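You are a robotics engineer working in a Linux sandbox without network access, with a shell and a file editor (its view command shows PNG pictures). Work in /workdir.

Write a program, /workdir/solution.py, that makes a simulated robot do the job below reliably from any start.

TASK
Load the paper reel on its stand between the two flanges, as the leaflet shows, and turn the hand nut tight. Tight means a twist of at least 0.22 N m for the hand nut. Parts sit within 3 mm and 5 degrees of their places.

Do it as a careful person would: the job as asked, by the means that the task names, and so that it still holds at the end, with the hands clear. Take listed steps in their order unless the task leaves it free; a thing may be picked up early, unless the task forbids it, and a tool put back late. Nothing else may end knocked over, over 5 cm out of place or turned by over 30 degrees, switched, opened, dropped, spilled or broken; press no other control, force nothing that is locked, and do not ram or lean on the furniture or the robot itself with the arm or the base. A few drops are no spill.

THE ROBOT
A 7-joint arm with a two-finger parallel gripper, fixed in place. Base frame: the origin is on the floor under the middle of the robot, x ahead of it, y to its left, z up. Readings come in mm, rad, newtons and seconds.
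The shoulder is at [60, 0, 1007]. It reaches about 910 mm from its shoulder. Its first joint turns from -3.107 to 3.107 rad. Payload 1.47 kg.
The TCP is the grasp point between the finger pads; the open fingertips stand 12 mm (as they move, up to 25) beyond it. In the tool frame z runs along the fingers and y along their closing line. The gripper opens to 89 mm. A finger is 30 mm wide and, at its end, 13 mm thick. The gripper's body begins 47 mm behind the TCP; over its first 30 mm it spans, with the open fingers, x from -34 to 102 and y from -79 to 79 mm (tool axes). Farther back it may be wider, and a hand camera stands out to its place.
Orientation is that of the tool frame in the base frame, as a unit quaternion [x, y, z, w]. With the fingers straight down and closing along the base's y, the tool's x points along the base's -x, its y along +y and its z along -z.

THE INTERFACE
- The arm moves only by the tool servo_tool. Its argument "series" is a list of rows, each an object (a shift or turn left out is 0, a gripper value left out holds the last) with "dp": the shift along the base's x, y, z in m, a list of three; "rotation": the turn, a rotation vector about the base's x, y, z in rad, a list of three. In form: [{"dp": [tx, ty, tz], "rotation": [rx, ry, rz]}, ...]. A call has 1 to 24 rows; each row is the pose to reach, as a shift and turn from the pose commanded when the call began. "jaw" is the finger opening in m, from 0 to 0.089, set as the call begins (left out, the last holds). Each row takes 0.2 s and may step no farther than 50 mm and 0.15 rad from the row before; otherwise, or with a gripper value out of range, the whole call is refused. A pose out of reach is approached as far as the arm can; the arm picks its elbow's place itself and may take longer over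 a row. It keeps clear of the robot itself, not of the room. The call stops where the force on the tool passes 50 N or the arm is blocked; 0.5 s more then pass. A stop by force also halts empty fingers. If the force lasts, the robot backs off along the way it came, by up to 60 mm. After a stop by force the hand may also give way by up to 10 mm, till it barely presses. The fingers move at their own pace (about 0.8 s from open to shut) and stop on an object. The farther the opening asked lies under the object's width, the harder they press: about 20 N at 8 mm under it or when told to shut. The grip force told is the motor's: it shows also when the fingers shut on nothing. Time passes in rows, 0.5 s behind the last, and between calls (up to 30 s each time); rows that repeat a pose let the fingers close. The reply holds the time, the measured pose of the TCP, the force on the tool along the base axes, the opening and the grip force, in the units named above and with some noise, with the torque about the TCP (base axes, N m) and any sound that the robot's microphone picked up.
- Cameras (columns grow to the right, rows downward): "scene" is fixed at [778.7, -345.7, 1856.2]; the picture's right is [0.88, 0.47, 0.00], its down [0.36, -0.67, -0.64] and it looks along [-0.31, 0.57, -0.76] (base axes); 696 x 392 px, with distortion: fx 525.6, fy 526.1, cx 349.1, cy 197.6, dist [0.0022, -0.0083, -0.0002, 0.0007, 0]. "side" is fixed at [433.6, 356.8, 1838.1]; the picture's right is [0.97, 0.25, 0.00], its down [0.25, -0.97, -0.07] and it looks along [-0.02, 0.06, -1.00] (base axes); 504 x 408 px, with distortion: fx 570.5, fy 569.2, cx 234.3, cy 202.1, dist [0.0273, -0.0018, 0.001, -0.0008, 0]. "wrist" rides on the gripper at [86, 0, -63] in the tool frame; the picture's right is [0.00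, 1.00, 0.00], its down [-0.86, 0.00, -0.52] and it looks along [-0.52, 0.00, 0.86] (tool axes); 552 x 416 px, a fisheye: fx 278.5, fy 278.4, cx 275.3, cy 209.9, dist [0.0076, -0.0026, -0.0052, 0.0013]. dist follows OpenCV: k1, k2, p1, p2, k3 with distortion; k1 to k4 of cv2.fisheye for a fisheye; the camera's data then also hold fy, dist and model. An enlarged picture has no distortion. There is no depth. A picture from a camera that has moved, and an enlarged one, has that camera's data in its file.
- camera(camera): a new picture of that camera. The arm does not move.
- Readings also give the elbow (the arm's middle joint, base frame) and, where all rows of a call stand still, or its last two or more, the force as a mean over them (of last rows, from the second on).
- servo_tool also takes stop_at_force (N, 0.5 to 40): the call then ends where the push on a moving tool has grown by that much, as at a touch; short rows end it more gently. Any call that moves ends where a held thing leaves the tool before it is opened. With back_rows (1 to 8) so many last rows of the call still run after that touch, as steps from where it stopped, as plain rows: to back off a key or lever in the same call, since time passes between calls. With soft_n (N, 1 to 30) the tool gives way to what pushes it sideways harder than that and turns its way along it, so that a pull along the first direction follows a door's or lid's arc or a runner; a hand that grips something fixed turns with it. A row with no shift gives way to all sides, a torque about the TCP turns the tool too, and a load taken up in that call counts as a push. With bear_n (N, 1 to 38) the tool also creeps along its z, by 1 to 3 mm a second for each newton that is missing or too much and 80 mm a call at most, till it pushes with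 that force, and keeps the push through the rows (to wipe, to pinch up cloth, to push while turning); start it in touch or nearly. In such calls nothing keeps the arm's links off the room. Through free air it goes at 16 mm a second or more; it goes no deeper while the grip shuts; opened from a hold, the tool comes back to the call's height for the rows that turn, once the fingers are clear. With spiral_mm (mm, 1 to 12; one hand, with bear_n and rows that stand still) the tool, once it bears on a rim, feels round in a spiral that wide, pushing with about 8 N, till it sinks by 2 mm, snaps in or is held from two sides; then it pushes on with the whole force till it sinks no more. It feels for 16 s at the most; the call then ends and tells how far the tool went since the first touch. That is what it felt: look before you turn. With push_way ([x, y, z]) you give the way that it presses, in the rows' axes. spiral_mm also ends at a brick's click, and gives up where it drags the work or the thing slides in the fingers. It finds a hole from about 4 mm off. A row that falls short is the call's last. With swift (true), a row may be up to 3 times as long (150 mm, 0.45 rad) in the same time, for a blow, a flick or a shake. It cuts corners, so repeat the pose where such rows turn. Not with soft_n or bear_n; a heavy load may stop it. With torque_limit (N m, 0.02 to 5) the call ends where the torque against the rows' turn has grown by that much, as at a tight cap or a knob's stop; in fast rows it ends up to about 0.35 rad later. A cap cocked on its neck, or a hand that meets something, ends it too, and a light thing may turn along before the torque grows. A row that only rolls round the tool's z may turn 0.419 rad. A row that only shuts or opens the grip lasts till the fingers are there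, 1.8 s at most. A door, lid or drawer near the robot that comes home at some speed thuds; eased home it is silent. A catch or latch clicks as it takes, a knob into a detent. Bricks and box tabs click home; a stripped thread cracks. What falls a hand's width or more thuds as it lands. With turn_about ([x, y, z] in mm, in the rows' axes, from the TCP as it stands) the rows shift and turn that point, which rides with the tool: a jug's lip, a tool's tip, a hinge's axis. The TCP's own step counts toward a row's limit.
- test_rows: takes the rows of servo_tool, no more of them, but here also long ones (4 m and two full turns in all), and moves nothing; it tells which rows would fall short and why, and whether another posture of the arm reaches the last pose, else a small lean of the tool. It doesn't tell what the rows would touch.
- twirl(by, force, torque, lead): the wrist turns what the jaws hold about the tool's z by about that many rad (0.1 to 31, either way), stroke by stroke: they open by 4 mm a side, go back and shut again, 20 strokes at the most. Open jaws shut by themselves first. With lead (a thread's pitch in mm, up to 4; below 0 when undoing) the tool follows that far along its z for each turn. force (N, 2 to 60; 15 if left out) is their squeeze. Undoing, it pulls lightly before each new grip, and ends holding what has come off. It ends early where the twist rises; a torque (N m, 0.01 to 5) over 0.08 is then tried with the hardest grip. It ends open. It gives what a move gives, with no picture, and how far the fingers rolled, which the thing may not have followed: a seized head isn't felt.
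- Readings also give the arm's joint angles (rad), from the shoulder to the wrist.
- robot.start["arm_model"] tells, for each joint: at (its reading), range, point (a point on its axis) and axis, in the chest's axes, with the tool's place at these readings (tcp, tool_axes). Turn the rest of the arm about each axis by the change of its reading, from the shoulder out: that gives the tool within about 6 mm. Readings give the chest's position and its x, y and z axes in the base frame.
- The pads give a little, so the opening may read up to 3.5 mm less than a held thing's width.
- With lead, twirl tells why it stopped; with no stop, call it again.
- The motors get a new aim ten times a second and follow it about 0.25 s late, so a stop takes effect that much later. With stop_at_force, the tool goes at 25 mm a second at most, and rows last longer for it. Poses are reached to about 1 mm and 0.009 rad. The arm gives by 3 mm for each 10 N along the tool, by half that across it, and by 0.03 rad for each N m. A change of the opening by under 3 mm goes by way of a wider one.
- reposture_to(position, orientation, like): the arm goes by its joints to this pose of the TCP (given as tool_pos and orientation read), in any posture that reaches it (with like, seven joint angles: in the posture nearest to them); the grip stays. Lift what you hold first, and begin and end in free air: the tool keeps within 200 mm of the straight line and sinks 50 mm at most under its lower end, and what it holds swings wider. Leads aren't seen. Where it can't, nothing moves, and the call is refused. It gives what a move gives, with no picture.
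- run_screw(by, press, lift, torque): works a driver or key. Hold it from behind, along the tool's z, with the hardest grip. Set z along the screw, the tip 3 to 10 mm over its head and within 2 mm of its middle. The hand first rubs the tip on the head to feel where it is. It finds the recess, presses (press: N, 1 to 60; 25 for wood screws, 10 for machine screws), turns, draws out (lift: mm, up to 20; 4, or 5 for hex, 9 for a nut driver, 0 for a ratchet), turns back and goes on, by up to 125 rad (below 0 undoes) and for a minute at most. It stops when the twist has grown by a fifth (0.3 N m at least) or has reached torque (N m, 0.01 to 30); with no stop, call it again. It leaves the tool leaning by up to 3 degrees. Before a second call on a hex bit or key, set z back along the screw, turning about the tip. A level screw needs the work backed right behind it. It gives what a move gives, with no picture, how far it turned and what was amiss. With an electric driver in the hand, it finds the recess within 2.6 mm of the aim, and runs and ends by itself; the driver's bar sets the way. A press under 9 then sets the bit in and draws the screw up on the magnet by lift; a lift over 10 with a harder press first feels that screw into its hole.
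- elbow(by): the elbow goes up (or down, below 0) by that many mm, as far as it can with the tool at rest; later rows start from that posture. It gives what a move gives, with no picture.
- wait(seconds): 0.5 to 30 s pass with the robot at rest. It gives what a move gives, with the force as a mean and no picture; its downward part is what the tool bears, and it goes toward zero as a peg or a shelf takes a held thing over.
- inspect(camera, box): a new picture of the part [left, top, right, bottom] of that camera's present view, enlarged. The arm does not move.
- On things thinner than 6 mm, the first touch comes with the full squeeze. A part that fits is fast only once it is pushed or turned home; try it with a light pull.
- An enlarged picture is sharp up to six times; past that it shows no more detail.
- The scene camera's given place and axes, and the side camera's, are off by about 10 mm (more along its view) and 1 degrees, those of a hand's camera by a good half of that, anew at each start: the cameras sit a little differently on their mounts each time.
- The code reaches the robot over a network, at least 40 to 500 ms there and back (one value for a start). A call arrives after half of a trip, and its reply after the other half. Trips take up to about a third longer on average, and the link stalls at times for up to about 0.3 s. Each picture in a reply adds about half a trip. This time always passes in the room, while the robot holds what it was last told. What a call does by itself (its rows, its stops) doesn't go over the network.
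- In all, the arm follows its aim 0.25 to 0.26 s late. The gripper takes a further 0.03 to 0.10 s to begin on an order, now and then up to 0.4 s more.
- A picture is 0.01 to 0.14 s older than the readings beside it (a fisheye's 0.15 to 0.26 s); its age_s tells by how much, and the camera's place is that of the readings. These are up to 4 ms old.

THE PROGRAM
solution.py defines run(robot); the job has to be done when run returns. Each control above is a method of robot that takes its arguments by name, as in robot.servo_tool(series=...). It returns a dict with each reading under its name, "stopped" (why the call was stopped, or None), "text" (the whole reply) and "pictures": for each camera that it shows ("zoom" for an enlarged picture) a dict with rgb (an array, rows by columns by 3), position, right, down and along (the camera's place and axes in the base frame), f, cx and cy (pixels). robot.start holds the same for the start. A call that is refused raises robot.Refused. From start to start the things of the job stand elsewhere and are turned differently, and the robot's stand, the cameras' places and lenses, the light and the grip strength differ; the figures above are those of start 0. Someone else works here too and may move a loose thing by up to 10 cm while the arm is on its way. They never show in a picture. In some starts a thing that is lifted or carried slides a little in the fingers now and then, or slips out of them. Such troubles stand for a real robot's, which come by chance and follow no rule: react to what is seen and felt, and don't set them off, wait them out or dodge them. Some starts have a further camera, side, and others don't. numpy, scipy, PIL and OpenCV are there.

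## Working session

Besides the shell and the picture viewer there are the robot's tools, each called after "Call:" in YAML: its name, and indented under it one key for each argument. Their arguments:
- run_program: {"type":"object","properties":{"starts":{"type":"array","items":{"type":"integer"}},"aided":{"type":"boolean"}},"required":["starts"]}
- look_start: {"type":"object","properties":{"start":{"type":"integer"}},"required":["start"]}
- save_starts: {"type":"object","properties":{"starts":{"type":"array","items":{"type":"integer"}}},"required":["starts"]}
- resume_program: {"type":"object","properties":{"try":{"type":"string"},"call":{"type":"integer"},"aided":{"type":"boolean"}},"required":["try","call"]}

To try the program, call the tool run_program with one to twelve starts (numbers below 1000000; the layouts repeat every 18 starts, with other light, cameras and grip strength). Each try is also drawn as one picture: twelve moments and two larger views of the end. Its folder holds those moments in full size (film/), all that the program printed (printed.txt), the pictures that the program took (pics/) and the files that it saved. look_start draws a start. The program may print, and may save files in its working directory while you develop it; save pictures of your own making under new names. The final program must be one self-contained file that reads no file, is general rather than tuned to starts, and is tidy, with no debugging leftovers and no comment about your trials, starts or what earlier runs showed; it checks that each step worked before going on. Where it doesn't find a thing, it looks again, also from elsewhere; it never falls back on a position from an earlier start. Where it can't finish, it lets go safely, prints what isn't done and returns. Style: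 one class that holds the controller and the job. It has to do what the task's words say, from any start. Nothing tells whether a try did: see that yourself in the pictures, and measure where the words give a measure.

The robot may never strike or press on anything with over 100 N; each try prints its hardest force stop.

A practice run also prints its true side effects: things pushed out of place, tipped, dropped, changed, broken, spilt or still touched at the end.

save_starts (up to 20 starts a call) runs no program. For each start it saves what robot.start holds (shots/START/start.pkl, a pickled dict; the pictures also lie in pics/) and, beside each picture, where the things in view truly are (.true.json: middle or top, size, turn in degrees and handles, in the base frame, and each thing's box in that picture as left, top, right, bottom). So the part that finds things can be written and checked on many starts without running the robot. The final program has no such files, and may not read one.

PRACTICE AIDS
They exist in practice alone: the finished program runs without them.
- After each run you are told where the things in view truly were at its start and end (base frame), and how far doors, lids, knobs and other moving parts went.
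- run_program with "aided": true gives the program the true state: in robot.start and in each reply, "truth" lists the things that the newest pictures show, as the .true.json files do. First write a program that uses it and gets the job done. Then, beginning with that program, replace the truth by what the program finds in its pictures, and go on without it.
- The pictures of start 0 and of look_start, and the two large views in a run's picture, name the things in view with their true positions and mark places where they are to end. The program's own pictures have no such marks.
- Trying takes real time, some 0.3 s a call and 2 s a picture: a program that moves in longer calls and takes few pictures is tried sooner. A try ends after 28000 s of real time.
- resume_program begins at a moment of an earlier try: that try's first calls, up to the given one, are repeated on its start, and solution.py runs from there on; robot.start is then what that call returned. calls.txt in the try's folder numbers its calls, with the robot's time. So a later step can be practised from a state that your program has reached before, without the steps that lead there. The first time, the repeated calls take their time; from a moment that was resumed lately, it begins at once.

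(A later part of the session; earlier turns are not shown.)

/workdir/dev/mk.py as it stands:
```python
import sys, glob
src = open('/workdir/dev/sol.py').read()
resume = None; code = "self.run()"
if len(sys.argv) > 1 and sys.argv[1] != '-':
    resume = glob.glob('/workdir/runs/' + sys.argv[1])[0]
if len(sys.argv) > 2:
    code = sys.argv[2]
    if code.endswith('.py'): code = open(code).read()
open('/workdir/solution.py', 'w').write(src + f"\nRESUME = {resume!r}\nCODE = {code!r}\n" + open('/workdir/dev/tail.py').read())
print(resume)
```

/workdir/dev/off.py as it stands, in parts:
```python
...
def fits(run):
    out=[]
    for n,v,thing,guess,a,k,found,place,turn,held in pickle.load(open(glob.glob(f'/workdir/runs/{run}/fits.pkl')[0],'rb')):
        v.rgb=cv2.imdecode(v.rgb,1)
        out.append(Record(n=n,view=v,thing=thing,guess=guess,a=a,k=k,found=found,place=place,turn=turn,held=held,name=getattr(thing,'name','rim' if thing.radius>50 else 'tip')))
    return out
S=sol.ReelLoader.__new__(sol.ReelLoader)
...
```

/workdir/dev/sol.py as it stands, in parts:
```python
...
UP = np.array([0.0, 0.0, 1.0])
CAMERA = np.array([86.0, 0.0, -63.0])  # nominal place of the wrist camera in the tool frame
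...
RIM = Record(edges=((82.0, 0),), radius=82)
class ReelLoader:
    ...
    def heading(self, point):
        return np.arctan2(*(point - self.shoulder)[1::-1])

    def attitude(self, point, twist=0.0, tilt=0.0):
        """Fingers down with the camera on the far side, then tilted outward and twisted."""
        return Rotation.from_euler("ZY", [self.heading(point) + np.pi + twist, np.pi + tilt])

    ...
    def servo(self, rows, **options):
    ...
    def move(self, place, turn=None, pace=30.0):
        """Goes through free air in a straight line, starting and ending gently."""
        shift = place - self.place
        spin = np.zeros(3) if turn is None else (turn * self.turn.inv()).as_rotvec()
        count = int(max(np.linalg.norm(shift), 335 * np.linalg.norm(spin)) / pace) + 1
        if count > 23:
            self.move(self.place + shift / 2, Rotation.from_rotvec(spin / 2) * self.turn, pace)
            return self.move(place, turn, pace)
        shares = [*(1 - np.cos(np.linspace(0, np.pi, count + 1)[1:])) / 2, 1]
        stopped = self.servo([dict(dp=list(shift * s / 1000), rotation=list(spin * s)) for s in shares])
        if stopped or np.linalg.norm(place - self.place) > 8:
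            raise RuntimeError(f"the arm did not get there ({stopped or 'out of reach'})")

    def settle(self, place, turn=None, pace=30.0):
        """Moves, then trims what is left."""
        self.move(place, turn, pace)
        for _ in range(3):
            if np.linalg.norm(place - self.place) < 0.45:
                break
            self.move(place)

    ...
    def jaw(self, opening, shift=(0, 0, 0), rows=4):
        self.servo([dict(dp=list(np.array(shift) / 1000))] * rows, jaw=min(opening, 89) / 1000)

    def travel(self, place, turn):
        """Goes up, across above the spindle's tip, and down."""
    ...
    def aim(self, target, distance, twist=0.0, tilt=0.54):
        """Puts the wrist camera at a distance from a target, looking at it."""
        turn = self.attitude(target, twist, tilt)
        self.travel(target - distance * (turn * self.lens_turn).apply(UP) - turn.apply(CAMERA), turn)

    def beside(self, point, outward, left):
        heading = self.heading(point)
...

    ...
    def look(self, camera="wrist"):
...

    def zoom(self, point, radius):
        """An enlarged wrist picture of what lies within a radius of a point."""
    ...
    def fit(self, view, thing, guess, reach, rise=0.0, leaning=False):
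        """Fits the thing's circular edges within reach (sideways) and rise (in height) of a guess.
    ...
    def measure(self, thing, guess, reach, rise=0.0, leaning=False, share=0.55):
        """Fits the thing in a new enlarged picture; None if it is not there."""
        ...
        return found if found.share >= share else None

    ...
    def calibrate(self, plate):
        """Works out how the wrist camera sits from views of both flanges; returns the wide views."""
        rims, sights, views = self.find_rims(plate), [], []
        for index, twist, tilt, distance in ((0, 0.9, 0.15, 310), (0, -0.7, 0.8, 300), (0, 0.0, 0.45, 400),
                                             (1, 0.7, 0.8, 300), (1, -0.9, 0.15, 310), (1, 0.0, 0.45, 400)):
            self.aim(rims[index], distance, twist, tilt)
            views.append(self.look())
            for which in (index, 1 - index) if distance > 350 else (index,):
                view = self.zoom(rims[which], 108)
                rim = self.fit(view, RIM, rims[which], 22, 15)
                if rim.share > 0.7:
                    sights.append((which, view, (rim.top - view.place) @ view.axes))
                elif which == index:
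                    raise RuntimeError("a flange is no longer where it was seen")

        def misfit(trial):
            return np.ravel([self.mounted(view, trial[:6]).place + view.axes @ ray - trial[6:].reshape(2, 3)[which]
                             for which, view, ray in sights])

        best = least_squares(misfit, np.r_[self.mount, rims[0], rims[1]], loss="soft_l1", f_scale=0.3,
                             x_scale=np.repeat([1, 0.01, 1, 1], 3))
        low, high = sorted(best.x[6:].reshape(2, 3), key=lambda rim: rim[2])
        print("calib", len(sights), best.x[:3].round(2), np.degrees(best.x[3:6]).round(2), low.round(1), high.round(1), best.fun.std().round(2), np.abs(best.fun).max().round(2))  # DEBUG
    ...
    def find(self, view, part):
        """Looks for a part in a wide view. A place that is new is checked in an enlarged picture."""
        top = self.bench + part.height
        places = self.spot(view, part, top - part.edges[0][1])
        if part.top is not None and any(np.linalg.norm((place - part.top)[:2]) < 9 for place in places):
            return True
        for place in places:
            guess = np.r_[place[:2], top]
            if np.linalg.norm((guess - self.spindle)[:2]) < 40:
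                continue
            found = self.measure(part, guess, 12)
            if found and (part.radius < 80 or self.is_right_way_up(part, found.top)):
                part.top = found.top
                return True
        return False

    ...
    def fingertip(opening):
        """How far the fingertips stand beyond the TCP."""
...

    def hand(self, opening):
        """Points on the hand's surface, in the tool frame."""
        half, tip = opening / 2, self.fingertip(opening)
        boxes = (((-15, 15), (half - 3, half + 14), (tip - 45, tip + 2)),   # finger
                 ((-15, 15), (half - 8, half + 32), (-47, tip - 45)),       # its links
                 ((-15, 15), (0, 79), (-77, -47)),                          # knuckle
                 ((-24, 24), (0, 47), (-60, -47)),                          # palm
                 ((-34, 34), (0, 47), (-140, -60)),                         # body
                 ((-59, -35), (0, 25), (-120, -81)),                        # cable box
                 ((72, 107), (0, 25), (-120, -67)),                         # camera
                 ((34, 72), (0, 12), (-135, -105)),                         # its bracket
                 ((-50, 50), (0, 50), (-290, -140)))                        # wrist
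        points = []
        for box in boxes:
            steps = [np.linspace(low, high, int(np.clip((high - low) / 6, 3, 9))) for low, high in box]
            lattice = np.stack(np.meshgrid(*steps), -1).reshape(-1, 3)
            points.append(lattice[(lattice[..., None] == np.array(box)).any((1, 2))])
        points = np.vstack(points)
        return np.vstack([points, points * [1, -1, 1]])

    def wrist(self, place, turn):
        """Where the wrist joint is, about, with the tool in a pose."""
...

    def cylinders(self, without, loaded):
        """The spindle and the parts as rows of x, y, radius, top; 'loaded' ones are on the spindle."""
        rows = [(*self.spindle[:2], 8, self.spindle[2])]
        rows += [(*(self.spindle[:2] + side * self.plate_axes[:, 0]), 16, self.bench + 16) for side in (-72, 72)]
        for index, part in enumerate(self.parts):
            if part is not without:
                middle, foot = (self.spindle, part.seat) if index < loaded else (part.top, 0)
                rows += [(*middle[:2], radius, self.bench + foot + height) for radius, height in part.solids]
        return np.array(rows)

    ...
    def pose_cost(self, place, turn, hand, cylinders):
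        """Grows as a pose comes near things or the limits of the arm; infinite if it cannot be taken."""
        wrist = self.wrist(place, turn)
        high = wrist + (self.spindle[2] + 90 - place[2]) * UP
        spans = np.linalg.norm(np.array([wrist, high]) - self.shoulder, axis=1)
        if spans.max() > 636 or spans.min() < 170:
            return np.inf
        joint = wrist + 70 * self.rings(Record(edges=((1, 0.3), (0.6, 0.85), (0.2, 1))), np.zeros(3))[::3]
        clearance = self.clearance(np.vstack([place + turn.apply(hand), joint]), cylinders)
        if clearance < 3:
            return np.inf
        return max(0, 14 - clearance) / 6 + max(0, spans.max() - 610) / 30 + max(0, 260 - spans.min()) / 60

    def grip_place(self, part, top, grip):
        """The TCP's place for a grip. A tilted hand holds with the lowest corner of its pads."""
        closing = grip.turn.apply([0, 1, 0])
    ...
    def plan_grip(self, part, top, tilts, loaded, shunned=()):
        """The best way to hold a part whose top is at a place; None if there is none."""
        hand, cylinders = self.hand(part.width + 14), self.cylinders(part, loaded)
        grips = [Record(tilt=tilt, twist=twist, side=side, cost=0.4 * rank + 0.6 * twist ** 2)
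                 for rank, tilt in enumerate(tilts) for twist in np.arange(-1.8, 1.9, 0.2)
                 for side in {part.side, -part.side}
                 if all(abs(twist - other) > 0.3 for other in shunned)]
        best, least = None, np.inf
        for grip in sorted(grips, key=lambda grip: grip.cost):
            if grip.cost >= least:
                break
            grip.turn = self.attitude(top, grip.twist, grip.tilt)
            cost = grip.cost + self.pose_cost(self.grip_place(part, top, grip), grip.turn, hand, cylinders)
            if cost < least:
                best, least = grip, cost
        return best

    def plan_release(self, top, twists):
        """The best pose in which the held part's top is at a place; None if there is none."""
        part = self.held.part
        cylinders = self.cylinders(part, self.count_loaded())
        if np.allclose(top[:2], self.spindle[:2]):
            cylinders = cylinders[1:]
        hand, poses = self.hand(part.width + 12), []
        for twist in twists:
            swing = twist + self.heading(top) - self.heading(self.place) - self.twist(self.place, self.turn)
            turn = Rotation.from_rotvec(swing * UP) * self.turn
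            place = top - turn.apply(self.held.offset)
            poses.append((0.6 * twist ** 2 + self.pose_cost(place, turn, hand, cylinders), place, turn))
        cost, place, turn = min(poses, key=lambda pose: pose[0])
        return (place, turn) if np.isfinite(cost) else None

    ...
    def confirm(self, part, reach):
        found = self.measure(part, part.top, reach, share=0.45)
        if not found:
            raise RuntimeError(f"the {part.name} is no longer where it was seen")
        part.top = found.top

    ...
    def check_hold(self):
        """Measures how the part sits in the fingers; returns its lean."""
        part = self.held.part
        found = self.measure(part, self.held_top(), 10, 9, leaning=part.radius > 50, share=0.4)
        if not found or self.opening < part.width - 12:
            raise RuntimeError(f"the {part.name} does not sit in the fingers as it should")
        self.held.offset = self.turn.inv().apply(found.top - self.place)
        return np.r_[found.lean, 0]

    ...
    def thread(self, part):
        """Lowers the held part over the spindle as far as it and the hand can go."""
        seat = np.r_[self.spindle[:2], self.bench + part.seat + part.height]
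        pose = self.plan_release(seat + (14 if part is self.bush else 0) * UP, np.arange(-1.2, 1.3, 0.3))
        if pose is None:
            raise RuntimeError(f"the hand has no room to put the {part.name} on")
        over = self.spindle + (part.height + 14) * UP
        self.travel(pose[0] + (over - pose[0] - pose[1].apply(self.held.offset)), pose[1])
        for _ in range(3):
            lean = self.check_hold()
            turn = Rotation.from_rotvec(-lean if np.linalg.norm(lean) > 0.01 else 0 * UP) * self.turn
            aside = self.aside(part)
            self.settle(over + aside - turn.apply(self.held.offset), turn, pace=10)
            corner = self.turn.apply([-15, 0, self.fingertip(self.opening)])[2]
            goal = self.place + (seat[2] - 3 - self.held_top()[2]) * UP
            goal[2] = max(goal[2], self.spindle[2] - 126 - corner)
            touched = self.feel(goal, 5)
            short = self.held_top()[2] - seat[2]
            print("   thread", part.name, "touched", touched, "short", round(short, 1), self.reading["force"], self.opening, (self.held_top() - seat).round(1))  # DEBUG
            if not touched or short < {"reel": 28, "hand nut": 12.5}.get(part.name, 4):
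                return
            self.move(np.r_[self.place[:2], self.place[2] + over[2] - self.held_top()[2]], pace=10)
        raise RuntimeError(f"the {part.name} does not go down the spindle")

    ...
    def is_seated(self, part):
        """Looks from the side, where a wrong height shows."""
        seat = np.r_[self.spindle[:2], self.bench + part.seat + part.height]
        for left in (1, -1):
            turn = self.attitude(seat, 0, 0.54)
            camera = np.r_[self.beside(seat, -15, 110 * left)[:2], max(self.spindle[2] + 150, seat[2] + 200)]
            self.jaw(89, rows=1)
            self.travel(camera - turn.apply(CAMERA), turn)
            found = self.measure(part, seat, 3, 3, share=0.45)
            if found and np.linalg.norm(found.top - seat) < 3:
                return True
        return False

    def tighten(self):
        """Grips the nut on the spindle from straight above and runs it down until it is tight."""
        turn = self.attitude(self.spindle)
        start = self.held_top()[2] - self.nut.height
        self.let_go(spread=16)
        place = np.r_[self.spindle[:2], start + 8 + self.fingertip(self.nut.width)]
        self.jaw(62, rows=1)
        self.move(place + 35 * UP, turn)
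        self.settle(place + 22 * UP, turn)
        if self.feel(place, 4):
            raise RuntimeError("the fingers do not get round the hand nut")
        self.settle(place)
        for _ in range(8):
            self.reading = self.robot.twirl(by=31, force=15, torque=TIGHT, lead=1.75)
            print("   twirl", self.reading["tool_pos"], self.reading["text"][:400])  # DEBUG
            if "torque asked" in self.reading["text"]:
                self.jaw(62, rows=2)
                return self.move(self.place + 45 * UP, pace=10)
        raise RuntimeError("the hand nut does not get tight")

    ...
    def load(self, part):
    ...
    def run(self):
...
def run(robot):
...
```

```bash
cd /workdir; python3 - <<'EOF'
s=open('dev/sol.py').read()
def rep(a,b,cnt=1):
    global s
    assert s.count(a)>=1,a
    if cnt==1: assert s.count(a)==1,a
    s=s.replace(a,b)
# calibration
rep('''        for index, twist, tilt, distance in ((0, 0.9, 0.15, 310), (0, -0.7, 0.8, 300), (0, 0.0, 0.45, 400),
                                             (1, 0.7, 0.8, 300), (1, -0.9, 0.15, 310), (1, 0.0, 0.45, 400)):
            self.aim(rims[index], distance, twist, tilt)
            views.append(self.look())
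            for which in (index, 1 - index) if distance > 350 else (index,):
                view = self.zoom(rims[which], 108)
                rim = self.fit(view, RIM, rims[which], 22, 15)
                if rim.share > 0.7:
                    sights.append((which, view, (rim.top - view.place) @ view.axes))
                elif which == index:
                    raise RuntimeError("a flange is no longer where it was seen")
''','''        for which, twist, tilt, distance, left in (
                (0, 0.9, 0.15, 310, 0), (0, -0.9, 0.8, 300, 0), (0, 0, 0.4, 370, 110),
                (1, 0.9, 0.8, 300, 0), (1, -0.9, 0.15, 310, 0), (1, 0, 0.4, 370, -110)):
            self.aim(self.beside(rims[which], 0, left), distance, twist, tilt)
            views.append(self.look())
            view = self.zoom(rims[which], 108)
            rim = self.fit(view, RIM, rims[which], 22, 15)
            if rim.share < 0.6:
                raise RuntimeError("a flange is no longer where it was seen")
            sights.append((which, view, (rim.top - view.place) @ view.axes))
''')
# settle
rep('''        self.move(place, turn, pace)
        for _ in range(3):
            if np.linalg.norm(place - self.place) < 0.45:
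                break
            self.move(place)
''','''        self.move(place, turn, pace)
        if np.linalg.norm(place - self.place) > 1.3:
            self.move(place)
''')
rep("((-34, 34), (0, 47), (-140, -60)),                         # body","((-36, 36), (0, 59), (-140, -60)),                         # body")
rep("((-50, 50), (0, 50), (-290, -140)))  ","((-52, 52), (0, 59), (-290, -140)))  ")
rep('''        if clearance < 3:
            return np.inf
        return max(0, 14 - clearance) / 6 + max(0, spans.max() - 610) / 30 + max(0, 260 - spans.min()) / 60
''','''        if clearance < 3:
            return np.inf
        bend = min(np.arccos(self.forearm(point) @ turn.apply(UP)) for point in (wrist, high))
        return (max(0, 14 - clearance) / 6 + max(0, spans.max() - 610) / 30 + max(0, 260 - spans.min()) / 60
                + 4 * max(0, 0.55 - bend))
''')
rep('''    def cylinders(self, without, loaded):''','''    def forearm(self, wrist):
        """The forearm's direction with the elbow up. The arm swings widely if the tool lines up with it."""
        reach = wrist - self.shoulder
        span = np.linalg.norm(reach)
        dip = np.arccos((351 ** 2 + span ** 2 - 298 ** 2) / (2 * 351 * span)) - 0.22 - np.arcsin(reach[2] / span)
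        return Rotation.from_euler("ZY", [self.heading(wrist), dip]).apply([1, 0, 0])

    def cylinders(self, without, loaded):''')
rep("cost=0.4 * rank + 0.6 * twist ** 2)","cost=0.4 * rank + 0.3 * twist ** 2)")
rep("poses.append((0.6 * twist ** 2 + self.pose_cost","poses.append((0.3 * twist ** 2 + 0.3 * abs(twist - present) + self.pose_cost")
rep('''        hand, poses = self.hand(part.width + 12), []
        for twist in twists:
            swing = twist + self.heading(top) - self.heading(self.place) - self.twist(self.place, self.turn)
''','''        hand, present, poses = self.hand(part.width + 12), self.twist(self.place, self.turn), []
        for twist in twists:
            swing = twist + self.heading(top) - self.heading(self.place) - present
''')
rep("np.arange(-1.2, 1.3, 0.3))","np.arange(-1.6, 1.7, 0.2))")
# seat check
rep('''        for left in (1, -1):
            turn = self.attitude(seat, 0, 0.54)
            camera = np.r_[self.beside(seat, -15, 110 * left)[:2], max(self.spindle[2] + 150, seat[2] + 200)]
            self.jaw(89, rows=1)
            self.travel(camera - turn.apply(CAMERA), turn)
            found = self.measure(part, seat, 3, 3, share=0.45)
            if found and np.linalg.norm(found.top - seat) < 3:
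                return True
        return False
''','''        turn, sights = self.attitude(seat, 0, 0.35), []
        self.jaw(89, rows=1)
        for left in (90, -90):
            camera = np.r_[self.beside(seat, 0, left)[:2], max(self.spindle[2] + 160, seat[2] + 200)]
            self.travel(camera - turn.apply(CAMERA), turn)
            found = self.measure(part, seat, 6, 6, share=0.35)
            if not found:
                return False
            sights.append((camera, found.top))
        top = least_squares(lambda point: np.ravel([np.cross(point - seen, seen - camera) for camera, seen in sights]), seat).x
        print("   seat", part.name, (top - seat).round(2))  # DEBUG
        return np.linalg.norm((top - seat)[:2]) < 3 and abs(top[2] - seat[2]) < 3
''')
rep("found = self.measure(part, guess, 12)","found = self.measure(part, guess, 12, share=0.4 if part is self.nut else 0.55)")
rep("found = self.measure(part, part.top, reach, share=0.45)","found = self.measure(part, part.top, reach, share=0.35)")
rep("leaning=part.radius > 50, share=0.4)","leaning=part.radius > 50, share=0.35)")
rep('''print("   twirl", self.reading["tool_pos"], self.reading["text"][:400])''','''print("   twirl", self.reading["tool_pos"], self.reading["text"].split("1.0]]")[-1].replace("\\n", "; "))''')
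open('dev/sol.py','w').write(s)
EOF
python3 - <<'EOF'
import sys; sys.path.insert(0,'/workdir/dev')
from off import *
from scipy.spatial.transform import Rotation as R
S.shoulder=np.array([60,0,1007.])
for p,tw,q6 in (([407.3,508.6,842.5],-0.6,.421),([405.5,508,944],-0.6,.536),([405.9,510.2,842.9],-1.0,.707),([406.3,510.1,943.9],-1,.859),([406.5,509.1,769.7],-1,.613)):
    t=S.attitude(np.array([412,510,0.]),tw,0.73); w=S.wrist(np.array(p),t); print(np.arccos(S.forearm(w)@t.apply([0,0,1])),q6)
EOF
cat > /tmp/x.py <<'EOF'
self.run()
if self.nut.loaded:
    turn = self.attitude(self.spindle)
    place = np.r_[self.spindle[:2], self.bench + 142 + 8 + self.fingertip(44)]
    self.jaw(62); self.travel(place + 40 * UP, turn); self.settle(place, turn)
    self.jaw(0, rows=6)
    print(self.opening, self.reading["gripper_force"], self.reading["force"], self.reading["ft_torque"])
    def yaw(self=self):
        v=self.turn.apply([1,0,0]); return np.arctan2(v[1],v[0])
    y0=yaw()
    for sgn,n in ((-1,5),(1,14),(-1,24)):
        for i in range(n):
            self.servo([dict(rotation=[0,0,sgn*0.03])]*4)
            print(sgn, round(yaw()-y0,3), self.reading["ft_torque"], self.reading["force"], self.opening, self.reading.get("heard"))
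EOF
python3 dev/mk.py - /tmp/x.py
```

```text
0.631167729232929 0.421
0.8047527681078819 0.536
1.0373130885545028 0.707
1.1989099549815045 0.859
0.9431791361992202 0.613
None
```

Call:
run_program:
  starts: [1]

```text
start 1: the program ran to its end; ended at 720 s after 370 calls; force stops 0; side effects: reel nut is still touched; picture: runs/018_start1/film.png
truly, at the start (base frame, mm): bronze bush middle [643.0, 368.0, 747.0], turned 53.0 degrees; hardboard flange middle [224.0, 514.0, 761.0], turned -42.0 degrees; paper reel middle [436.0, 579.0, 770.0], turned 47.0 degrees; hardboard flange middle [563.0, 237.0, 761.0], turned -60.0 degrees; brake collar middle [532.0, 476.0, 748.0], turned 36.0 degrees; hand nut middle [721.0, 395.0, 752.0], turned -55.0 degrees
truly, at the end (base frame, mm): bronze bush middle [421.0, 421.0, 759.0], turned 71.0 degrees; hardboard flange middle [421.0, 421.0, 787.0], turned -89.0 degrees; paper reel middle [422.0, 420.0, 816.0], turned 38.0 degrees; hardboard flange middle [421.0, 421.0, 845.0], turned -35.0 degrees; brake collar middle [421.0, 421.0, 874.0], turned 12.0 degrees; hand nut middle [421.0, 421.0, 894.0], turned -92.0 degrees; leaflet middle [703.0, 646.0, 873.0], turned -46.0 degrees
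25]
The reel is loaded and the hand nut is tight.
41.6 27.8 [-1.1, 3.0, 2.7] [0.04, -0.14, -0.05]
-1 -0.024 [0.04, -0.01, 0.07] [-0.6, 2.5, 1.9] 41.5 None
-1 -0.05 [0.11, 0.08, 0.14] [0.6, 1.4, 1.0] 41.5 None
-1 -0.079 [-0.03, 0.18, 0.24] [-0.7, 0.3, 4.6] 40.7 None
-1 -0.107 [0.02, 0.08, 0.21] [0.6, 1.3, 1.0] 40.7 None
-1 -0.138 [0.13, 0.22, 0.4] [-0.4, -0.6, 3.0] 40.7 None
1 -0.124 [-0.24, -0.4, 0.0] [-2.0, 1.0, 2.9] 40.7 None
1 -0.093 [0.0, 0.2, -0.14] [0.1, 1.7, 2.2] 40.7 None
1 -0.065 [-0.15, 0.16, -0.14] [0.4, 1.6, 2.4] 40.7 None
1 -0.035 [0.17, 0.13, -0.23] [-0.5, 0.2, 3.5] 40.7 None
1 -0.004 [-0.15, 0.1, -0.11] [-0.9, -0.9, 5.0] 40.7 None
1 0.029 [-0.05, 0.04, -0.18] [-1.5, -0.5, 6.0] 40.7 None
1 0.06 [0.12, -0.19, -0.15] [-0.5, 0.3, 1.9] 40.7 None
1 0.089 [-0.07, 0.04, -0.13] [-0.5, -1.7, 4.5] 40.7 None
1 0.121 [-0.15, 0.12, -0.11] [1.3, 0.5, -0.5] 40.7 None
1 0.155 [0.01, -0.05, -0.09] [0.5, -0.6, 2.1] 40.7 None
1 0.178 [0.0, -0.01, -0.1] [-1.2, 1.1, 2.8] 40.7 None
1 0.212 [-0.02, -0.01, -0.02] [0.1, -0.1, 3.1] 40.7 None
1 0.238 [0.04, 0.01, -0.03] [0.4, 0.2, 0.7] 40.7 None
1 0.271 [0.0, 0.07, -0.05] [0.5, 0.5, 3.2] 40.7 None
-1 0.243 [0.03, -0.02, 0.07] [-0.7, -1.6, 2.9] 40.7 None
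-1 0.218 [0.05, 0.01, 0.02] [-0.6, -0.8, 2.6] 40.7 None
-1 0.185 [0.0, -0.03, 0.07] [-0.8, -2.5, 3.7] 40.7 None
-1 0.159 [-0.02, 0.01, 0.14] [-0.5, -0.4, 2.9] 40.7 None
-1 0.125 [0.05, -0.05, 0.03] [-0.2, -0.1, 3.0] 40.7 None
-1 0.1 [-0.03, -0.04, 0.18] [-1.7, -1.7, 3.8] 40.7 None
-1 0.066 [-0.12, 0.16, 0.14] [-0.5, 0.1, 4.2] 40.7 None
-1 0.038 [0.13, -0.2, 0.12] [-0.6, -0.2, 3.7] 40.7 None
-1 0.007 [0.16, -0.1, 0.17] [1.0, 1.1, 1.4] 40.7 None
-1 -0.022 [0.13, -0.15, 0.24] [1.1, 0.7, 1.1] 40.7 None
-1 -0.052 [0.14, -0.14, 0.17] [-0.2, -1.4, 3.2] 40.7 None
-1 -0.076 [-0.19, 0.21, 0.22] [0.1, -1.0, 3.4] 40.7 None
-1 -0.104 [-0.18, 0.09, 0.24] [1.4, 1.0, 3.6] 40.7 None
-1 -0.143 [-0.09, -0.33, 0.23] [0.7, 1.3, 0.1] 40.7 None
-1 -0.171 [-0.19, 0.11, 0.29] [1.4, 0.9, -0.5] 40.7 None
-1 -0.2 [0.2, 0.33, 0.28] [1.5, 0.6, -0.2] 40.7 None
-1 -0.23 [-0.42, -0.11, 0.54] [-0.6, 0.9, 0.6] 40.7 None
-1 -0.257 [0.43, 0.26, 0.31] [1.0, 0.9, 0.4] 40.7 None
-1 -0.284 [-0.38, -0.15, 0.26] [-1.8, -2.4, 4.0] 40.7 None
-1 -0.312 [0.52, 0.14, 0.37] [2.0, 0.8, 0.2] 40.7 None
-1 -0.345 [0.15, 0.1, 0.68] [1.4, 1.8, 1.5] 40.7 None
-1 -0.374 [0.55, 0.07, 0.49] [2.0, 0.9, 0.8] 41.3 None
-1 -0.402 [0.01, 0.02, 0.77] [0.8, 1.3, 2.4] 41.3 None
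-1 -0.431 [-0.41, -0.06, 0.59] [0.1, -3.6, 1.2] 41.3 None
```

```bash
cd /workdir; head -110 runs/018_start1/printed.txt | cut -c1-220
```

```text
   measure  [-0.99 -5.71 -0.31] [ 0. -0.] 0.78
   measure  [ -6.22  -0.66 -10.15] [ 0. -0.] 0.78
calib 6 [-0.42  6.44 -4.9 ] [-0.95 -0.4  -0.09] [224.2 514.4 760.3] [562.4 236.6 766.3] 0.28 0.68
   measure  [ 2.74  2.52 -0.  ] [-0.  0.] 1.0
   measure  [ 0.12  0.11 -0.  ] [-0.  0.] 0.96
   measure bush [ 2.02 -2.29 -0.  ] [0. 0.] 0.87
   measure lower flange [-5.82 -1.89 -0.  ] [0. 0.] 0.44
   measure lower flange [-2.67 -6.    0.  ] [0. 0.] 0.85
   measure  [ 0.64 -0.55  1.72] [-0.  0.] 0.83
   measure reel [ 1.91  1.18 -0.  ] [-0.  0.] 0.99
   measure upper flange [-3.22 -4.61 -0.  ] [0. 0.] 0.92
   measure  [ 0.14 -0.36 -0.75] [-0.  0.] 0.82
   measure brake collar [ 2.49  0.03 -0.  ] [-0.  0.] 0.78
   measure hand nut [ 4.39 -2.93 -0.  ] [0. 0.] 0.58
plate -45.3 [421.  420.8 896.8] 740.3
  [46] load_bush t=45.8 q=[1.173, -0.272, -0.286, 2.192, -0.131, 0.679, 0.094]
  [48] pick_brake collar t=50.7 q=[1.171, -0.274, -0.281, 2.192, -0.141, 0.675, 0.101]
pick brake collar [531.6 475.2 756.3] tilt 0.35 twist 0.4 side 0
   measure brake collar [ 1.64 -0.09 -0.  ] [ 0. -0.] 0.94
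   measure brake collar [-0.28  0.77  0.  ] [-0.  0.] 0.79
   grip 40.7 27.7 [-0.  -0.4  0. ] [-0.3, 0.0, 0.2]
   lifted 40.7 [0.3, -0.6, 0.2]
set down brake collar [571. 487. 756.]
   released [0.2, 0.0, -0.3]
  [65] pick_bush t=81.9 q=[0.894, 0.82, -0.227, 1.442, 0.56, 0.654, -0.909]
pick bush [642.1 367.9 754.3] tilt 0.73 twist 0.6 side 0
   measure bush [ 1.31 -0.14 -0.  ] [-0. -0.] 0.76
   measure bush [ 0.64  0.24 -0.01] [ 0. -0.] 0.83
   grip 37.8 28.4 [-0.2  0.2 -0.7] [-0.6, -0.3, 0.7]
   lifted 37.8 [0.3, 0.2, -1.2]
  [77] thread_bush t=99.0 q=[0.489, 0.702, 0.024, 1.696, 1.283, 0.426, -1.785]
   measure bush [ 0.22 -0.44 -0.48] [ 0. -0.] 0.93
   thread bush touched True short 123.7 [-0.6, -0.7, -1.1] 37.8 [  0.6   0.5 123.7]
   measure bush [ 0.12  0.07 -0.16] [-0. -0.] 0.97
   thread bush touched False short 13.8 [-1.4, 0.5, -1.8] 37.8 [ 0.7 -0.4 13.8]
   released [0.4, 0.0, 1.0]
  [89] is_seated_bush t=122.0 q=[0.667, 0.304, 0.14, 2.222, 1.545, 0.384, -2.096]
   measure bush [-0.3  -0.78 -1.98] [-0.  0.] 0.76
   measure bush [-0.86  0.24 -1.24] [0. 0.] 0.76
   seat bush [-0.67 -0.2   0.15]
  [95] load_lower flange t=129.5 q=[0.529, -0.11, 0.134, 2.274, 0.141, 0.635, -0.293]
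  [97] pick_lower flange t=131.7 q=[0.585, -0.267, 0.257, 2.192, 0.119, 0.674, -0.087]
pick lower flange [223.4 514.2 782.3] tilt 0.73 twist -0.6 side 0
   measure lower flange [ 1.59 -0.19  0.  ] [-0.  0.] 0.92
   measure lower flange [-0.32 -0.06 -0.  ] [-0.  0.] 0.89
   cone -0.17 50.1 [ 0.3  0.2 -0.4]
   cone -0.06 49.4 [-1.   0.9  0.2]
   cone 0.06 50.0 [-0.4  0.7 -0.3]
   cone 0.17 50.5 [-0.3  0.7 -0.2]
   cone -0.06 49.1 [-0.5 -0.4  0.1]
   grip 49.1 27.7 [-0.7 -0.1  0.1] [0.7, 1.1, 2.9]
   lifted 49.1 [0.2, -0.1, -2.6]
  [128] thread_lower flange t=177.8 q=[0.419, 0.527, 1.019, 2.258, -1.744, 0.846, 2.103]
   measure lower flange [ 1.48 -0.06  0.14] [-0.007  0.005] 0.87
   thread lower flange touched True short 66.2 [0.1, -1.6, -1.9] 49.1 [-0.   0.4 66.2]
   measure lower flange [ 0.04 -0.03  0.4 ] [-0.008  0.01 ] 0.88
   thread lower flange touched True short 29.0 [-0.6, -0.8, -1.4] 49.1 [ 0.7  0.1 29. ]
   measure lower flange [0.02 0.01 0.13] [0.001 0.004] 0.87
   thread lower flange touched True short 30.5 [0.2, 0.2, -2.6] 49.1 [ 0.3  0.3 30.5]
Mishap: the lower flange does not go down the spindle.
       t: 212.2; tool_pos: [413.6, 419.6, 956.6]; orientation: [0.926, 0.123, 0.354, -0.048]; force: [0.0, -0.8, -2.0]; ft_torque: [0.0, 0.02, 0.02]; gripper_width: 49.1; gripper_force: 27.5; joint angles: [-0.105, 0.038
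  [143] recover_ t=212.2 q=[-0.105, 0.038, 1.073, 2.244, -1.093, 0.539, 1.569]
set down lower flange [220. 514. 782.]
   released [-0.6, 0.4, 0.4]
  [151] load_lower flange t=231.1 q=[0.405, 0.283, 1.192, 2.093, -1.171, 1.089, 1.958]
  [153] pick_lower flange t=233.7 q=[0.592, -0.271, 0.25, 2.197, 0.106, 0.665, -0.073]
pick lower flange [220.1 514.2 782.3] tilt 0.73 twist -0.6 side 0
   measure lower flange [-0.52  0.61  0.  ] [-0.  0.] 0.9
   measure lower flange [ 1.18 -0.41  0.  ] [0. 0.] 0.85
   cone -0.17 50.3 [-0.1 -0.4 -0.2]
   cone -0.06 49.8 [ 1.2  1.3 -0.3]
   cone 0.06 49.2 [-0.6  0.5  0. ]
   cone 0.17 50.0 [-0.2 -0.3 -0.1]
   cone 0.06 49.1 [ 0.7  1.  -0.2]
   grip 49.1 27.4 [ 0.9  0.7 -0.2] [-0.7, 0.0, 2.9]
   lifted 49.1 [0.0, -0.1, -2.4]
  [183] thread_lower flange t=278.3 q=[-0.71, -0.67, 1.977, 2.409, -0.623, -0.175, 1.457]
   measure lower flange [1.83 0.18 0.48] [-0.002  0.008] 0.85
   thread lower flange touched True short 44.6 [1.4, 1.4, -1.6] 49.1 [-0.4 -0.7 44.6]
   measure lower flange [-0.18 -0.06  0.04] [0.001 0.003] 0.85
   thread lower flange touched True short 0.5 [0.0, -1.1, -0.2] 49.1 [0.  0.1 0.5]
   released [0.2, -0.4, -0.1]
  [195] is_seated_lower flange t=305.5 q=[-1.11, -0.578, 1.991, 2.347, -0.59, -0.007, 1.431]
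   measure lower flange [-0.22  0.85  0.05] [-0.  0.] 0.83
   measure lower flange [-0.87  0.69  0.1 ] [-0.  0.] 0.84
   seat lower flange [-0.55  0.78  0.61]
  [201] load_reel t=313.1 q=[0.082, -0.108, 0.569, 2.258, 0.215, 0.644, -0.354]
  [203] pick_reel t=315.2 q=[0.182, -0.335, 0.618, 2.192, 0.328, 0.695, -0.229]
pick reel [435.  578.4 800.3] tilt 0.35 twist -0.0 side 42.5
   measure reel [1.29 0.47 0.01] [0. 0.] 0.81
   measure reel [-0.54  0.07  0.01] [0. 0.] 0.53
   grip 43.2 27.2 [-0.3 -0.2  0.7] [-0.4, -2.4, 5.0]
   lifted 43.2 [0.2, 0.0, -5.0]
  [214] thread_reel t=331.3 q=[0.475, 0.752, 0.56, 1.581, -0.583, 0.607, 0.281]
   measure reel [2.72 0.57 0.52] [0.002 0.005] 0.88
   thread reel touched True short 4.4 [2.0, 4.8, -11.9] 43.2 [ 1.4 -2.2  4.4]
   released [-1.0, -2.1, -4.5]
  [222] is_seated_reel t=347.5 q=[0.054, 0.218, 0.723, 2.197, -0.244, 0.438, 0.084]
   measure reel [ 1.09 -0.81 -0.44] [-0.  0.] 0.95
   measure reel [ 0.53 -0.78  0.13] [-0.  0.] 0.94
   seat reel [ 0.72 -0.71  0.35]
  [228] load_upper flange t=354.1 q=[0.058, -0.117, 0.59, 2.26, 0.23, 0.651, -0.367]
  [230] pick_upper flange t=356.1 q=[0.122, -0.342, 0.663, 2.183, 0.354, 0.71, -0.257]
pick upper flange [561.9 236.6 782.3] tilt 0.5 twist 0.6 side 0
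   measure upper flange [ 1.28 -1.18 -0.  ] [-0.  0.] 0.88
   measure upper flange [0.28 0.82 0.01] [0. 0.] 0.86
   grip 39.5 27.9 [0.1 1.2 1. ] [-0.3, 0.3, -0.5]
   lifted 39.5 [-0.2, 0.2, -1.7]
  [241] thread_upper flange t=373.3 q=[0.026, 0.328, 0.393, 2.218, 0.691, 0.279, -1.302]
   measure upper flange [ 0.21 -0.09  0.01] [-0.     0.005] 0.82
```

```bash
cd /workdir; sed -n 111,150p runs/018_start1/printed.txt | cut -c1-220; awk '($1>=78 && $1<=89) || ($1>=129 && $1<=143) || ($1>=215 && $1<=222)' runs/018_start1/trace.txt | sed 's/the force on the tool changed by as much as was asked; the commanded pose//' | cut -c1-250
```

```text
   thread upper flange touched True short 0.3 [1.3, -1.8, -1.6] 39.5 [ 0.3 -0.4  0.3]
   released [0.8, 0.6, -0.4]
  [249] is_seated_upper flange t=389.3 q=[0.278, 0.154, 0.538, 2.199, 0.513, 0.461, -1.089]
   measure upper flange [ 0.01 -0.3  -0.48] [-0.  0.] 0.91
   measure upper flange [-0.32 -0.15  0.09] [-0.  0.] 0.91
   seat upper flange [-0.25 -0.14  0.18]
  [255] load_brake collar t=396.3 q=[0.232, -0.124, 0.419, 2.253, 0.19, 0.668, -0.337]
  [257] pick_brake collar t=398.4 q=[0.314, -0.307, 0.503, 2.189, 0.25, 0.689, -0.175]
pick brake collar [571.1 487.2 756.3] tilt 0.62 twist 1.2 side 0
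   measure brake collar [ 1.74 -0.61 -0.01] [0. 0.] 0.99
   measure brake collar [ 0.05  0.3  -0.01] [0. 0.] 0.74
   grip 40.5 27.3 [0.8 0.1 0.1] [0.7, -0.5, 2.2]
   lifted 40.5 [0.0, -0.6, 0.9]
  [268] thread_brake collar t=416.7 q=[0.332, 0.984, 0.428, 1.237, 0.328, 0.874, -1.602]
   measure brake collar [ 1.7   0.13 -0.09] [-0.  0.] 0.74
   thread brake collar touched True short 9.8 [-0.1, 0.1, -0.6] 40.5 [ 0.7 -0.5  9.8]
   measure brake collar [-0.13 -0.21 -0.29] [-0.  0.] 0.74
   thread brake collar touched True short -0.5 [0.3, 0.2, 0.9] 40.5 [ 0.8 -0.5 -0.5]
   released [0.2, -0.2, 0.1]
  [280] is_seated_brake collar t=436.1 q=[0.223, 0.099, 0.574, 2.234, 0.798, 0.457, -1.346]
   measure brake collar [ 0.81 -0.45 -1.72] [0. 0.] 0.9
   measure brake collar [ 0.07 -0.05 -0.98] [-0.  0.] 0.86
   seat brake collar [ 0.32 -0.14 -0.44]
  [286] load_hand nut t=443.2 q=[0.124, -0.152, 0.52, 2.225, 0.229, 0.71, -0.354]
  [288] pick_hand nut t=445.5 q=[0.211, -0.319, 0.59, 2.185, 0.304, 0.702, -0.216]
pick hand nut [719.5 394.3 764.3] tilt 0.62 twist -0.0 side 0
   measure hand nut [ 1.77  0.21 -0.  ] [ 0. -0.] 0.61
   measure hand nut [ 0.44 -0.84  0.  ] [-0.  0.] 0.49
   grip 44.8 28.0 [0.  0.5 0.1] [0.7, -0.3, 0.9]
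   lifted 44.8 [0.1, 0.5, 0.0]
  [299] thread_hand nut t=462.8 q=[0.356, 0.92, 0.204, 1.428, -0.494, 0.208, 0.346]
   measure hand nut [ 0.34 -0.02  0.84] [-0.  0.] 0.48
   thread hand nut touched True short 11.2 [-0.6, -2.3, -4.4] 44.8 [ 0.4 -0.1 11.2]
  [305] tighten_ t=473.4 q=[0.442, 0.059, 0.384, 2.339, -0.71, 0.182, 0.826]
   released [-0.8, -0.6, 0.9]
   twirl [420.8, 421.2, 920.3] ; fingers rolled: 18.5; strokes: 7
   twirl [420.8, 421.1, 917.6] ; fingers rolled: 15.708; strokes: 6
   twirl [420.9, 420.9, 918.0] ; fingers rolled: 4.084; strokes: 4; stopped: the twist at the wrist rose to the torque asked for
  [317] is_seated_hand nut t=646.1 q=[0.489, 0.311, 0.421, 1.686, -0.11, 1.175, -0.147]
   measure hand nut [ 0.65 -0.7  -2.44] [-0.  0.] 0.81
78 servo_tool t=101.4 p=[640.9, 361.7, 944.9] F=[-0.6, -0.5, -1.0] w=37.8 g=28.4 q=[0.586, 0.447, -0.129, 1.723, 0.99, 0.593, -1.417]   
79 servo_tool t=104.6 p=[420.5, 415.4, 945.9] F=[-0.2, 0.1, -1.0] w=37.8 g=27.3 q=[0.712, 0.04, 0.065, 2.251, 1.087, 0.489, -1.585]   
80 servo_tool t=105.6 p=[419.8, 414.4, 940.6] F=[-0.2, 1.2, -0.9] w=37.8 g=27.9 q=[0.712, 0.045, 0.066, 2.257, 1.11, 0.482, -1.607]   
82 servo_tool t=107.0 p=[419.7, 415.4, 941.1] F=[-0.2, -0.5, -1.2] w=37.8 g=27.1 q=[0.714, 0.047, 0.068, 2.255, 1.107, 0.482, -1.604]   
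83 servo_tool t=109.4 p=[420.3, 415.7, 906.8] F=[-0.6, -0.7, -1.1] w=37.8 g=27.9 q=[0.707, 0.119, 0.086, 2.257, 1.234, 0.44, -1.742]  stopped in row 8:  now lies on the row's line, as far along as the tool got stop_at_force=5
84 servo_tool t=110.9 p=[420.1, 416.3, 942.8] F=[-0.4, -0.3, -2.0] w=37.8 g=27.8 q=[0.705, 0.045, 0.075, 2.251, 1.1, 0.483, -1.595]   
86 servo_tool t=112.3 p=[420.2, 415.1, 942.3] F=[-0.3, 0.3, -1.9] w=37.8 g=27.7 q=[0.703, 0.045, 0.075, 2.255, 1.101, 0.483, -1.6]   
87 servo_tool t=118.6 p=[420.3, 414.8, 797.1] F=[-1.4, 0.5, -1.8] w=37.8 g=28.2 q=[0.665, 0.389, 0.143, 2.187, 1.66, 0.377, -2.231]   stop_at_force=5
88 servo_tool t=120.4 p=[420.3, 414.8, 797.2] F=[0.4, 0.0, 1.0] w=50.3 g=0.1 q=[0.667, 0.389, 0.143, 2.189, 1.66, 0.377, -2.229]   jaw=0.0498
89 servo_tool t=122.0 p=[419.8, 413.4, 828.2] F=[0.1, 0.8, -0.2] w=50.3 g=0.1 q=[0.667, 0.304, 0.14, 2.222, 1.545, 0.384, -2.096]   
129 servo_tool t=180.2 p=[219.6, 510.8, 960.9] F=[-0.2, 0.1, -1.9] w=49.1 g=27.6 q=[0.058, -0.08, 1.306, 2.281, -0.937, 0.524, 1.527]   
130 servo_tool t=183.2 p=[416.0, 418.9, 962.0] F=[-0.2, -0.2, -2.5] w=49.1 g=27.4 q=[-0.108, 0.023, 1.066, 2.239, -1.037, 0.532, 1.508]   
131 servo_tool t=184.2 p=[414.9, 418.6, 957.8] F=[0.5, 0.1, -2.2] w=49.1 g=28.1 q=[-0.103, 0.035, 1.065, 2.243, -1.063, 0.536, 1.532]   
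133 servo_tool t=185.6 p=[414.4, 419.5, 957.7] F=[0.0, -0.1, -2.1] w=49.1 g=27.4 q=[-0.101, 0.037, 1.066, 2.241, -1.066, 0.539, 1.536]   
134 servo_tool t=189.6 p=[413.8, 419.7, 879.4] F=[0.1, -1.6, -1.9] w=49.1 g=28.4 q=[0.007, 0.312, 0.997, 2.238, -1.51, 0.66, 1.883]  stopped in row 14:  now lies on the row's line, as far along as the tool got stop_at_force=5
135 servo_tool t=192.0 p=[413.4, 420.7, 959.0] F=[-0.5, 0.2, -2.5] w=49.1 g=27.5 q=[-0.124, 0.04, 1.098, 2.234, -1.065, 0.555, 1.539]   
137 servo_tool t=193.5 p=[413.8, 419.5, 957.7] F=[-1.2, 0.4, -2.4] w=49.1 g=28.4 q=[-0.127, 0.035, 1.094, 2.244, -1.086, 0.538, 1.562]   
138 servo_tool t=199.0 p=[414.5, 419.5, 841.7] F=[-0.6, -0.8, -1.4] w=49.1 g=28.3 q=[0.073, 0.426, 0.937, 2.231, -1.677, 0.717, 2.021]  stopped in row 20:  now lies on the row's line, as far along as the tool got stop_at_force=5
139 servo_tool t=202.2 p=[414.3, 418.9, 958.7] F=[0.0, 0.0, -2.0] w=49.1 g=27.8 q=[-0.12, 0.03, 1.084, 2.246, -1.079, 0.534, 1.557]   
141 servo_tool t=203.6 p=[413.1, 419.7, 956.9] F=[-0.6, -0.1, -1.6] w=49.1 g=28.2 q=[-0.115, 0.037, 1.084, 2.244, -1.091, 0.539, 1.567]   
142 servo_tool t=209.0 p=[414.0, 419.7, 843.1] F=[0.2, 0.2, -2.6] w=49.1 g=27.9 q=[0.077, 0.419, 0.934, 2.232, -1.672, 0.712, 2.019]  stopped in row 20:  now lies on the row's line, as far along as the tool got stop_at_force=5
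143 servo_tool t=212.2 p=[413.6, 419.6, 956.6] F=[0.0, -0.8, -2.0] w=49.1 g=27.5 q=[-0.105, 0.038, 1.073, 2.244, -1.093, 0.539, 1.569]   
215 servo_tool t=333.7 p=[470.4, 552.5, 981.6] F=[-0.6, -0.3, -5.3] w=43.2 g=27.3 q=[0.436, 0.588, 0.665, 1.429, -0.431, 0.908, 0.171]   
216 servo_tool t=336.3 p=[451.4, 392.4, 983.2] F=[0.0, 0.0, -4.9] w=43.2 g=26.9 q=[0.037, 0.059, 0.754, 2.061, -0.026, 0.695, -0.065]   
217 servo_tool t=337.3 p=[451.9, 391.2, 978.2] F=[0.2, -0.6, -5.0] w=43.2 g=27.0 q=[0.037, 0.059, 0.752, 2.077, -0.023, 0.672, -0.068]   
219 servo_tool t=338.6 p=[451.2, 388.9, 978.7] F=[-0.6, -1.1, -4.4] w=43.2 g=27.3 q=[0.031, 0.051, 0.75, 2.086, -0.012, 0.67, -0.079]   
220 servo_tool t=344.3 p=[449.9, 388.2, 857.5] F=[2.0, 4.8, -11.9] w=43.2 g=26.8 q=[0.106, 0.293, 0.658, 2.218, -0.347, 0.356, 0.164]  stopped in row 24:  now lies on the row's line, as far along as the tool got stop_at_force=5
221 servo_tool t=345.9 p=[453.0, 386.0, 860.6] F=[-1.0, -2.1, -4.5] w=50.0 g=0.0 q=[0.113, 0.288, 0.649, 2.211, -0.361, 0.368, 0.168]   jaw=0.0502
222 servo_tool t=347.5 p=[451.6, 387.1, 891.9] F=[1.0, 0.4, 0.3] w=50.6 g=0.1 q=[0.054, 0.218, 0.723, 2.197, -0.244, 0.438, 0.084]   
```

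```bash
cd /workdir; python3 - <<'EOF'
import sys; sys.path.insert(0,'dev')
from off import *
for run in ('018_start1','016_start9'):
    F=fits(run)
    st=pickle.load(open(glob.glob(f'runs/{run}/state_*load_bush.pkl')[0],'rb'))
    print('shift',st['lens_shift'])
    D=np.array([f.view.told_place-f.place-f.turn.apply(sol.CAMERA) for f in F])
    print(D.mean(0),D.std(0))
    A=np.vstack([np.hstack([np.eye(3),f.turn.as_matrix()]) for f in F]); x=np.linalg.lstsq(A,D.ravel(),rcond=None)[0]; print(x,(A@x-D.ravel()).std())
    print(F[5].turn.as_quat(), F[5].place)
EOF
cat runs/018_start1/pics/000_wrist.json | head -50
```

```text
shift [0.2 0.9 0.4]
[ 0.46 -0.01  0.28] [0.15 0.2  0.18]
[ 0.4  -0.07  0.06  0.2   0.01 -0.15] 0.17297180416882132
[ 0.44  0.81  0.19 -0.34] [284.2 446.3 938.1]
shift [-0.9  0.9  0.8]
[ 0.58 -0.07 -0.13] [0.28 0.19 0.22]
[ 0.56 -0.05 -0.31  0.09  0.03 -0.16] 0.2308335661074345
[ 0.74  0.63  0.17 -0.14] [ 139.   515.7 1068.9]
{"position": [1.4, 374.7, 1175.1], "right": [0.0002, 1.0, 0.0005], "down": [0.8563, -0.0004, 0.5164], "along": [0.5164, 0.0003, -0.8563], "f": 278.5, "cx": 275.3, "cy": 209.9, "fy": 278.4, "dist": [0.0076, -0.0026, -0.0052, 0.0013], "model": "fisheye", "age_s": 0.231}
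```

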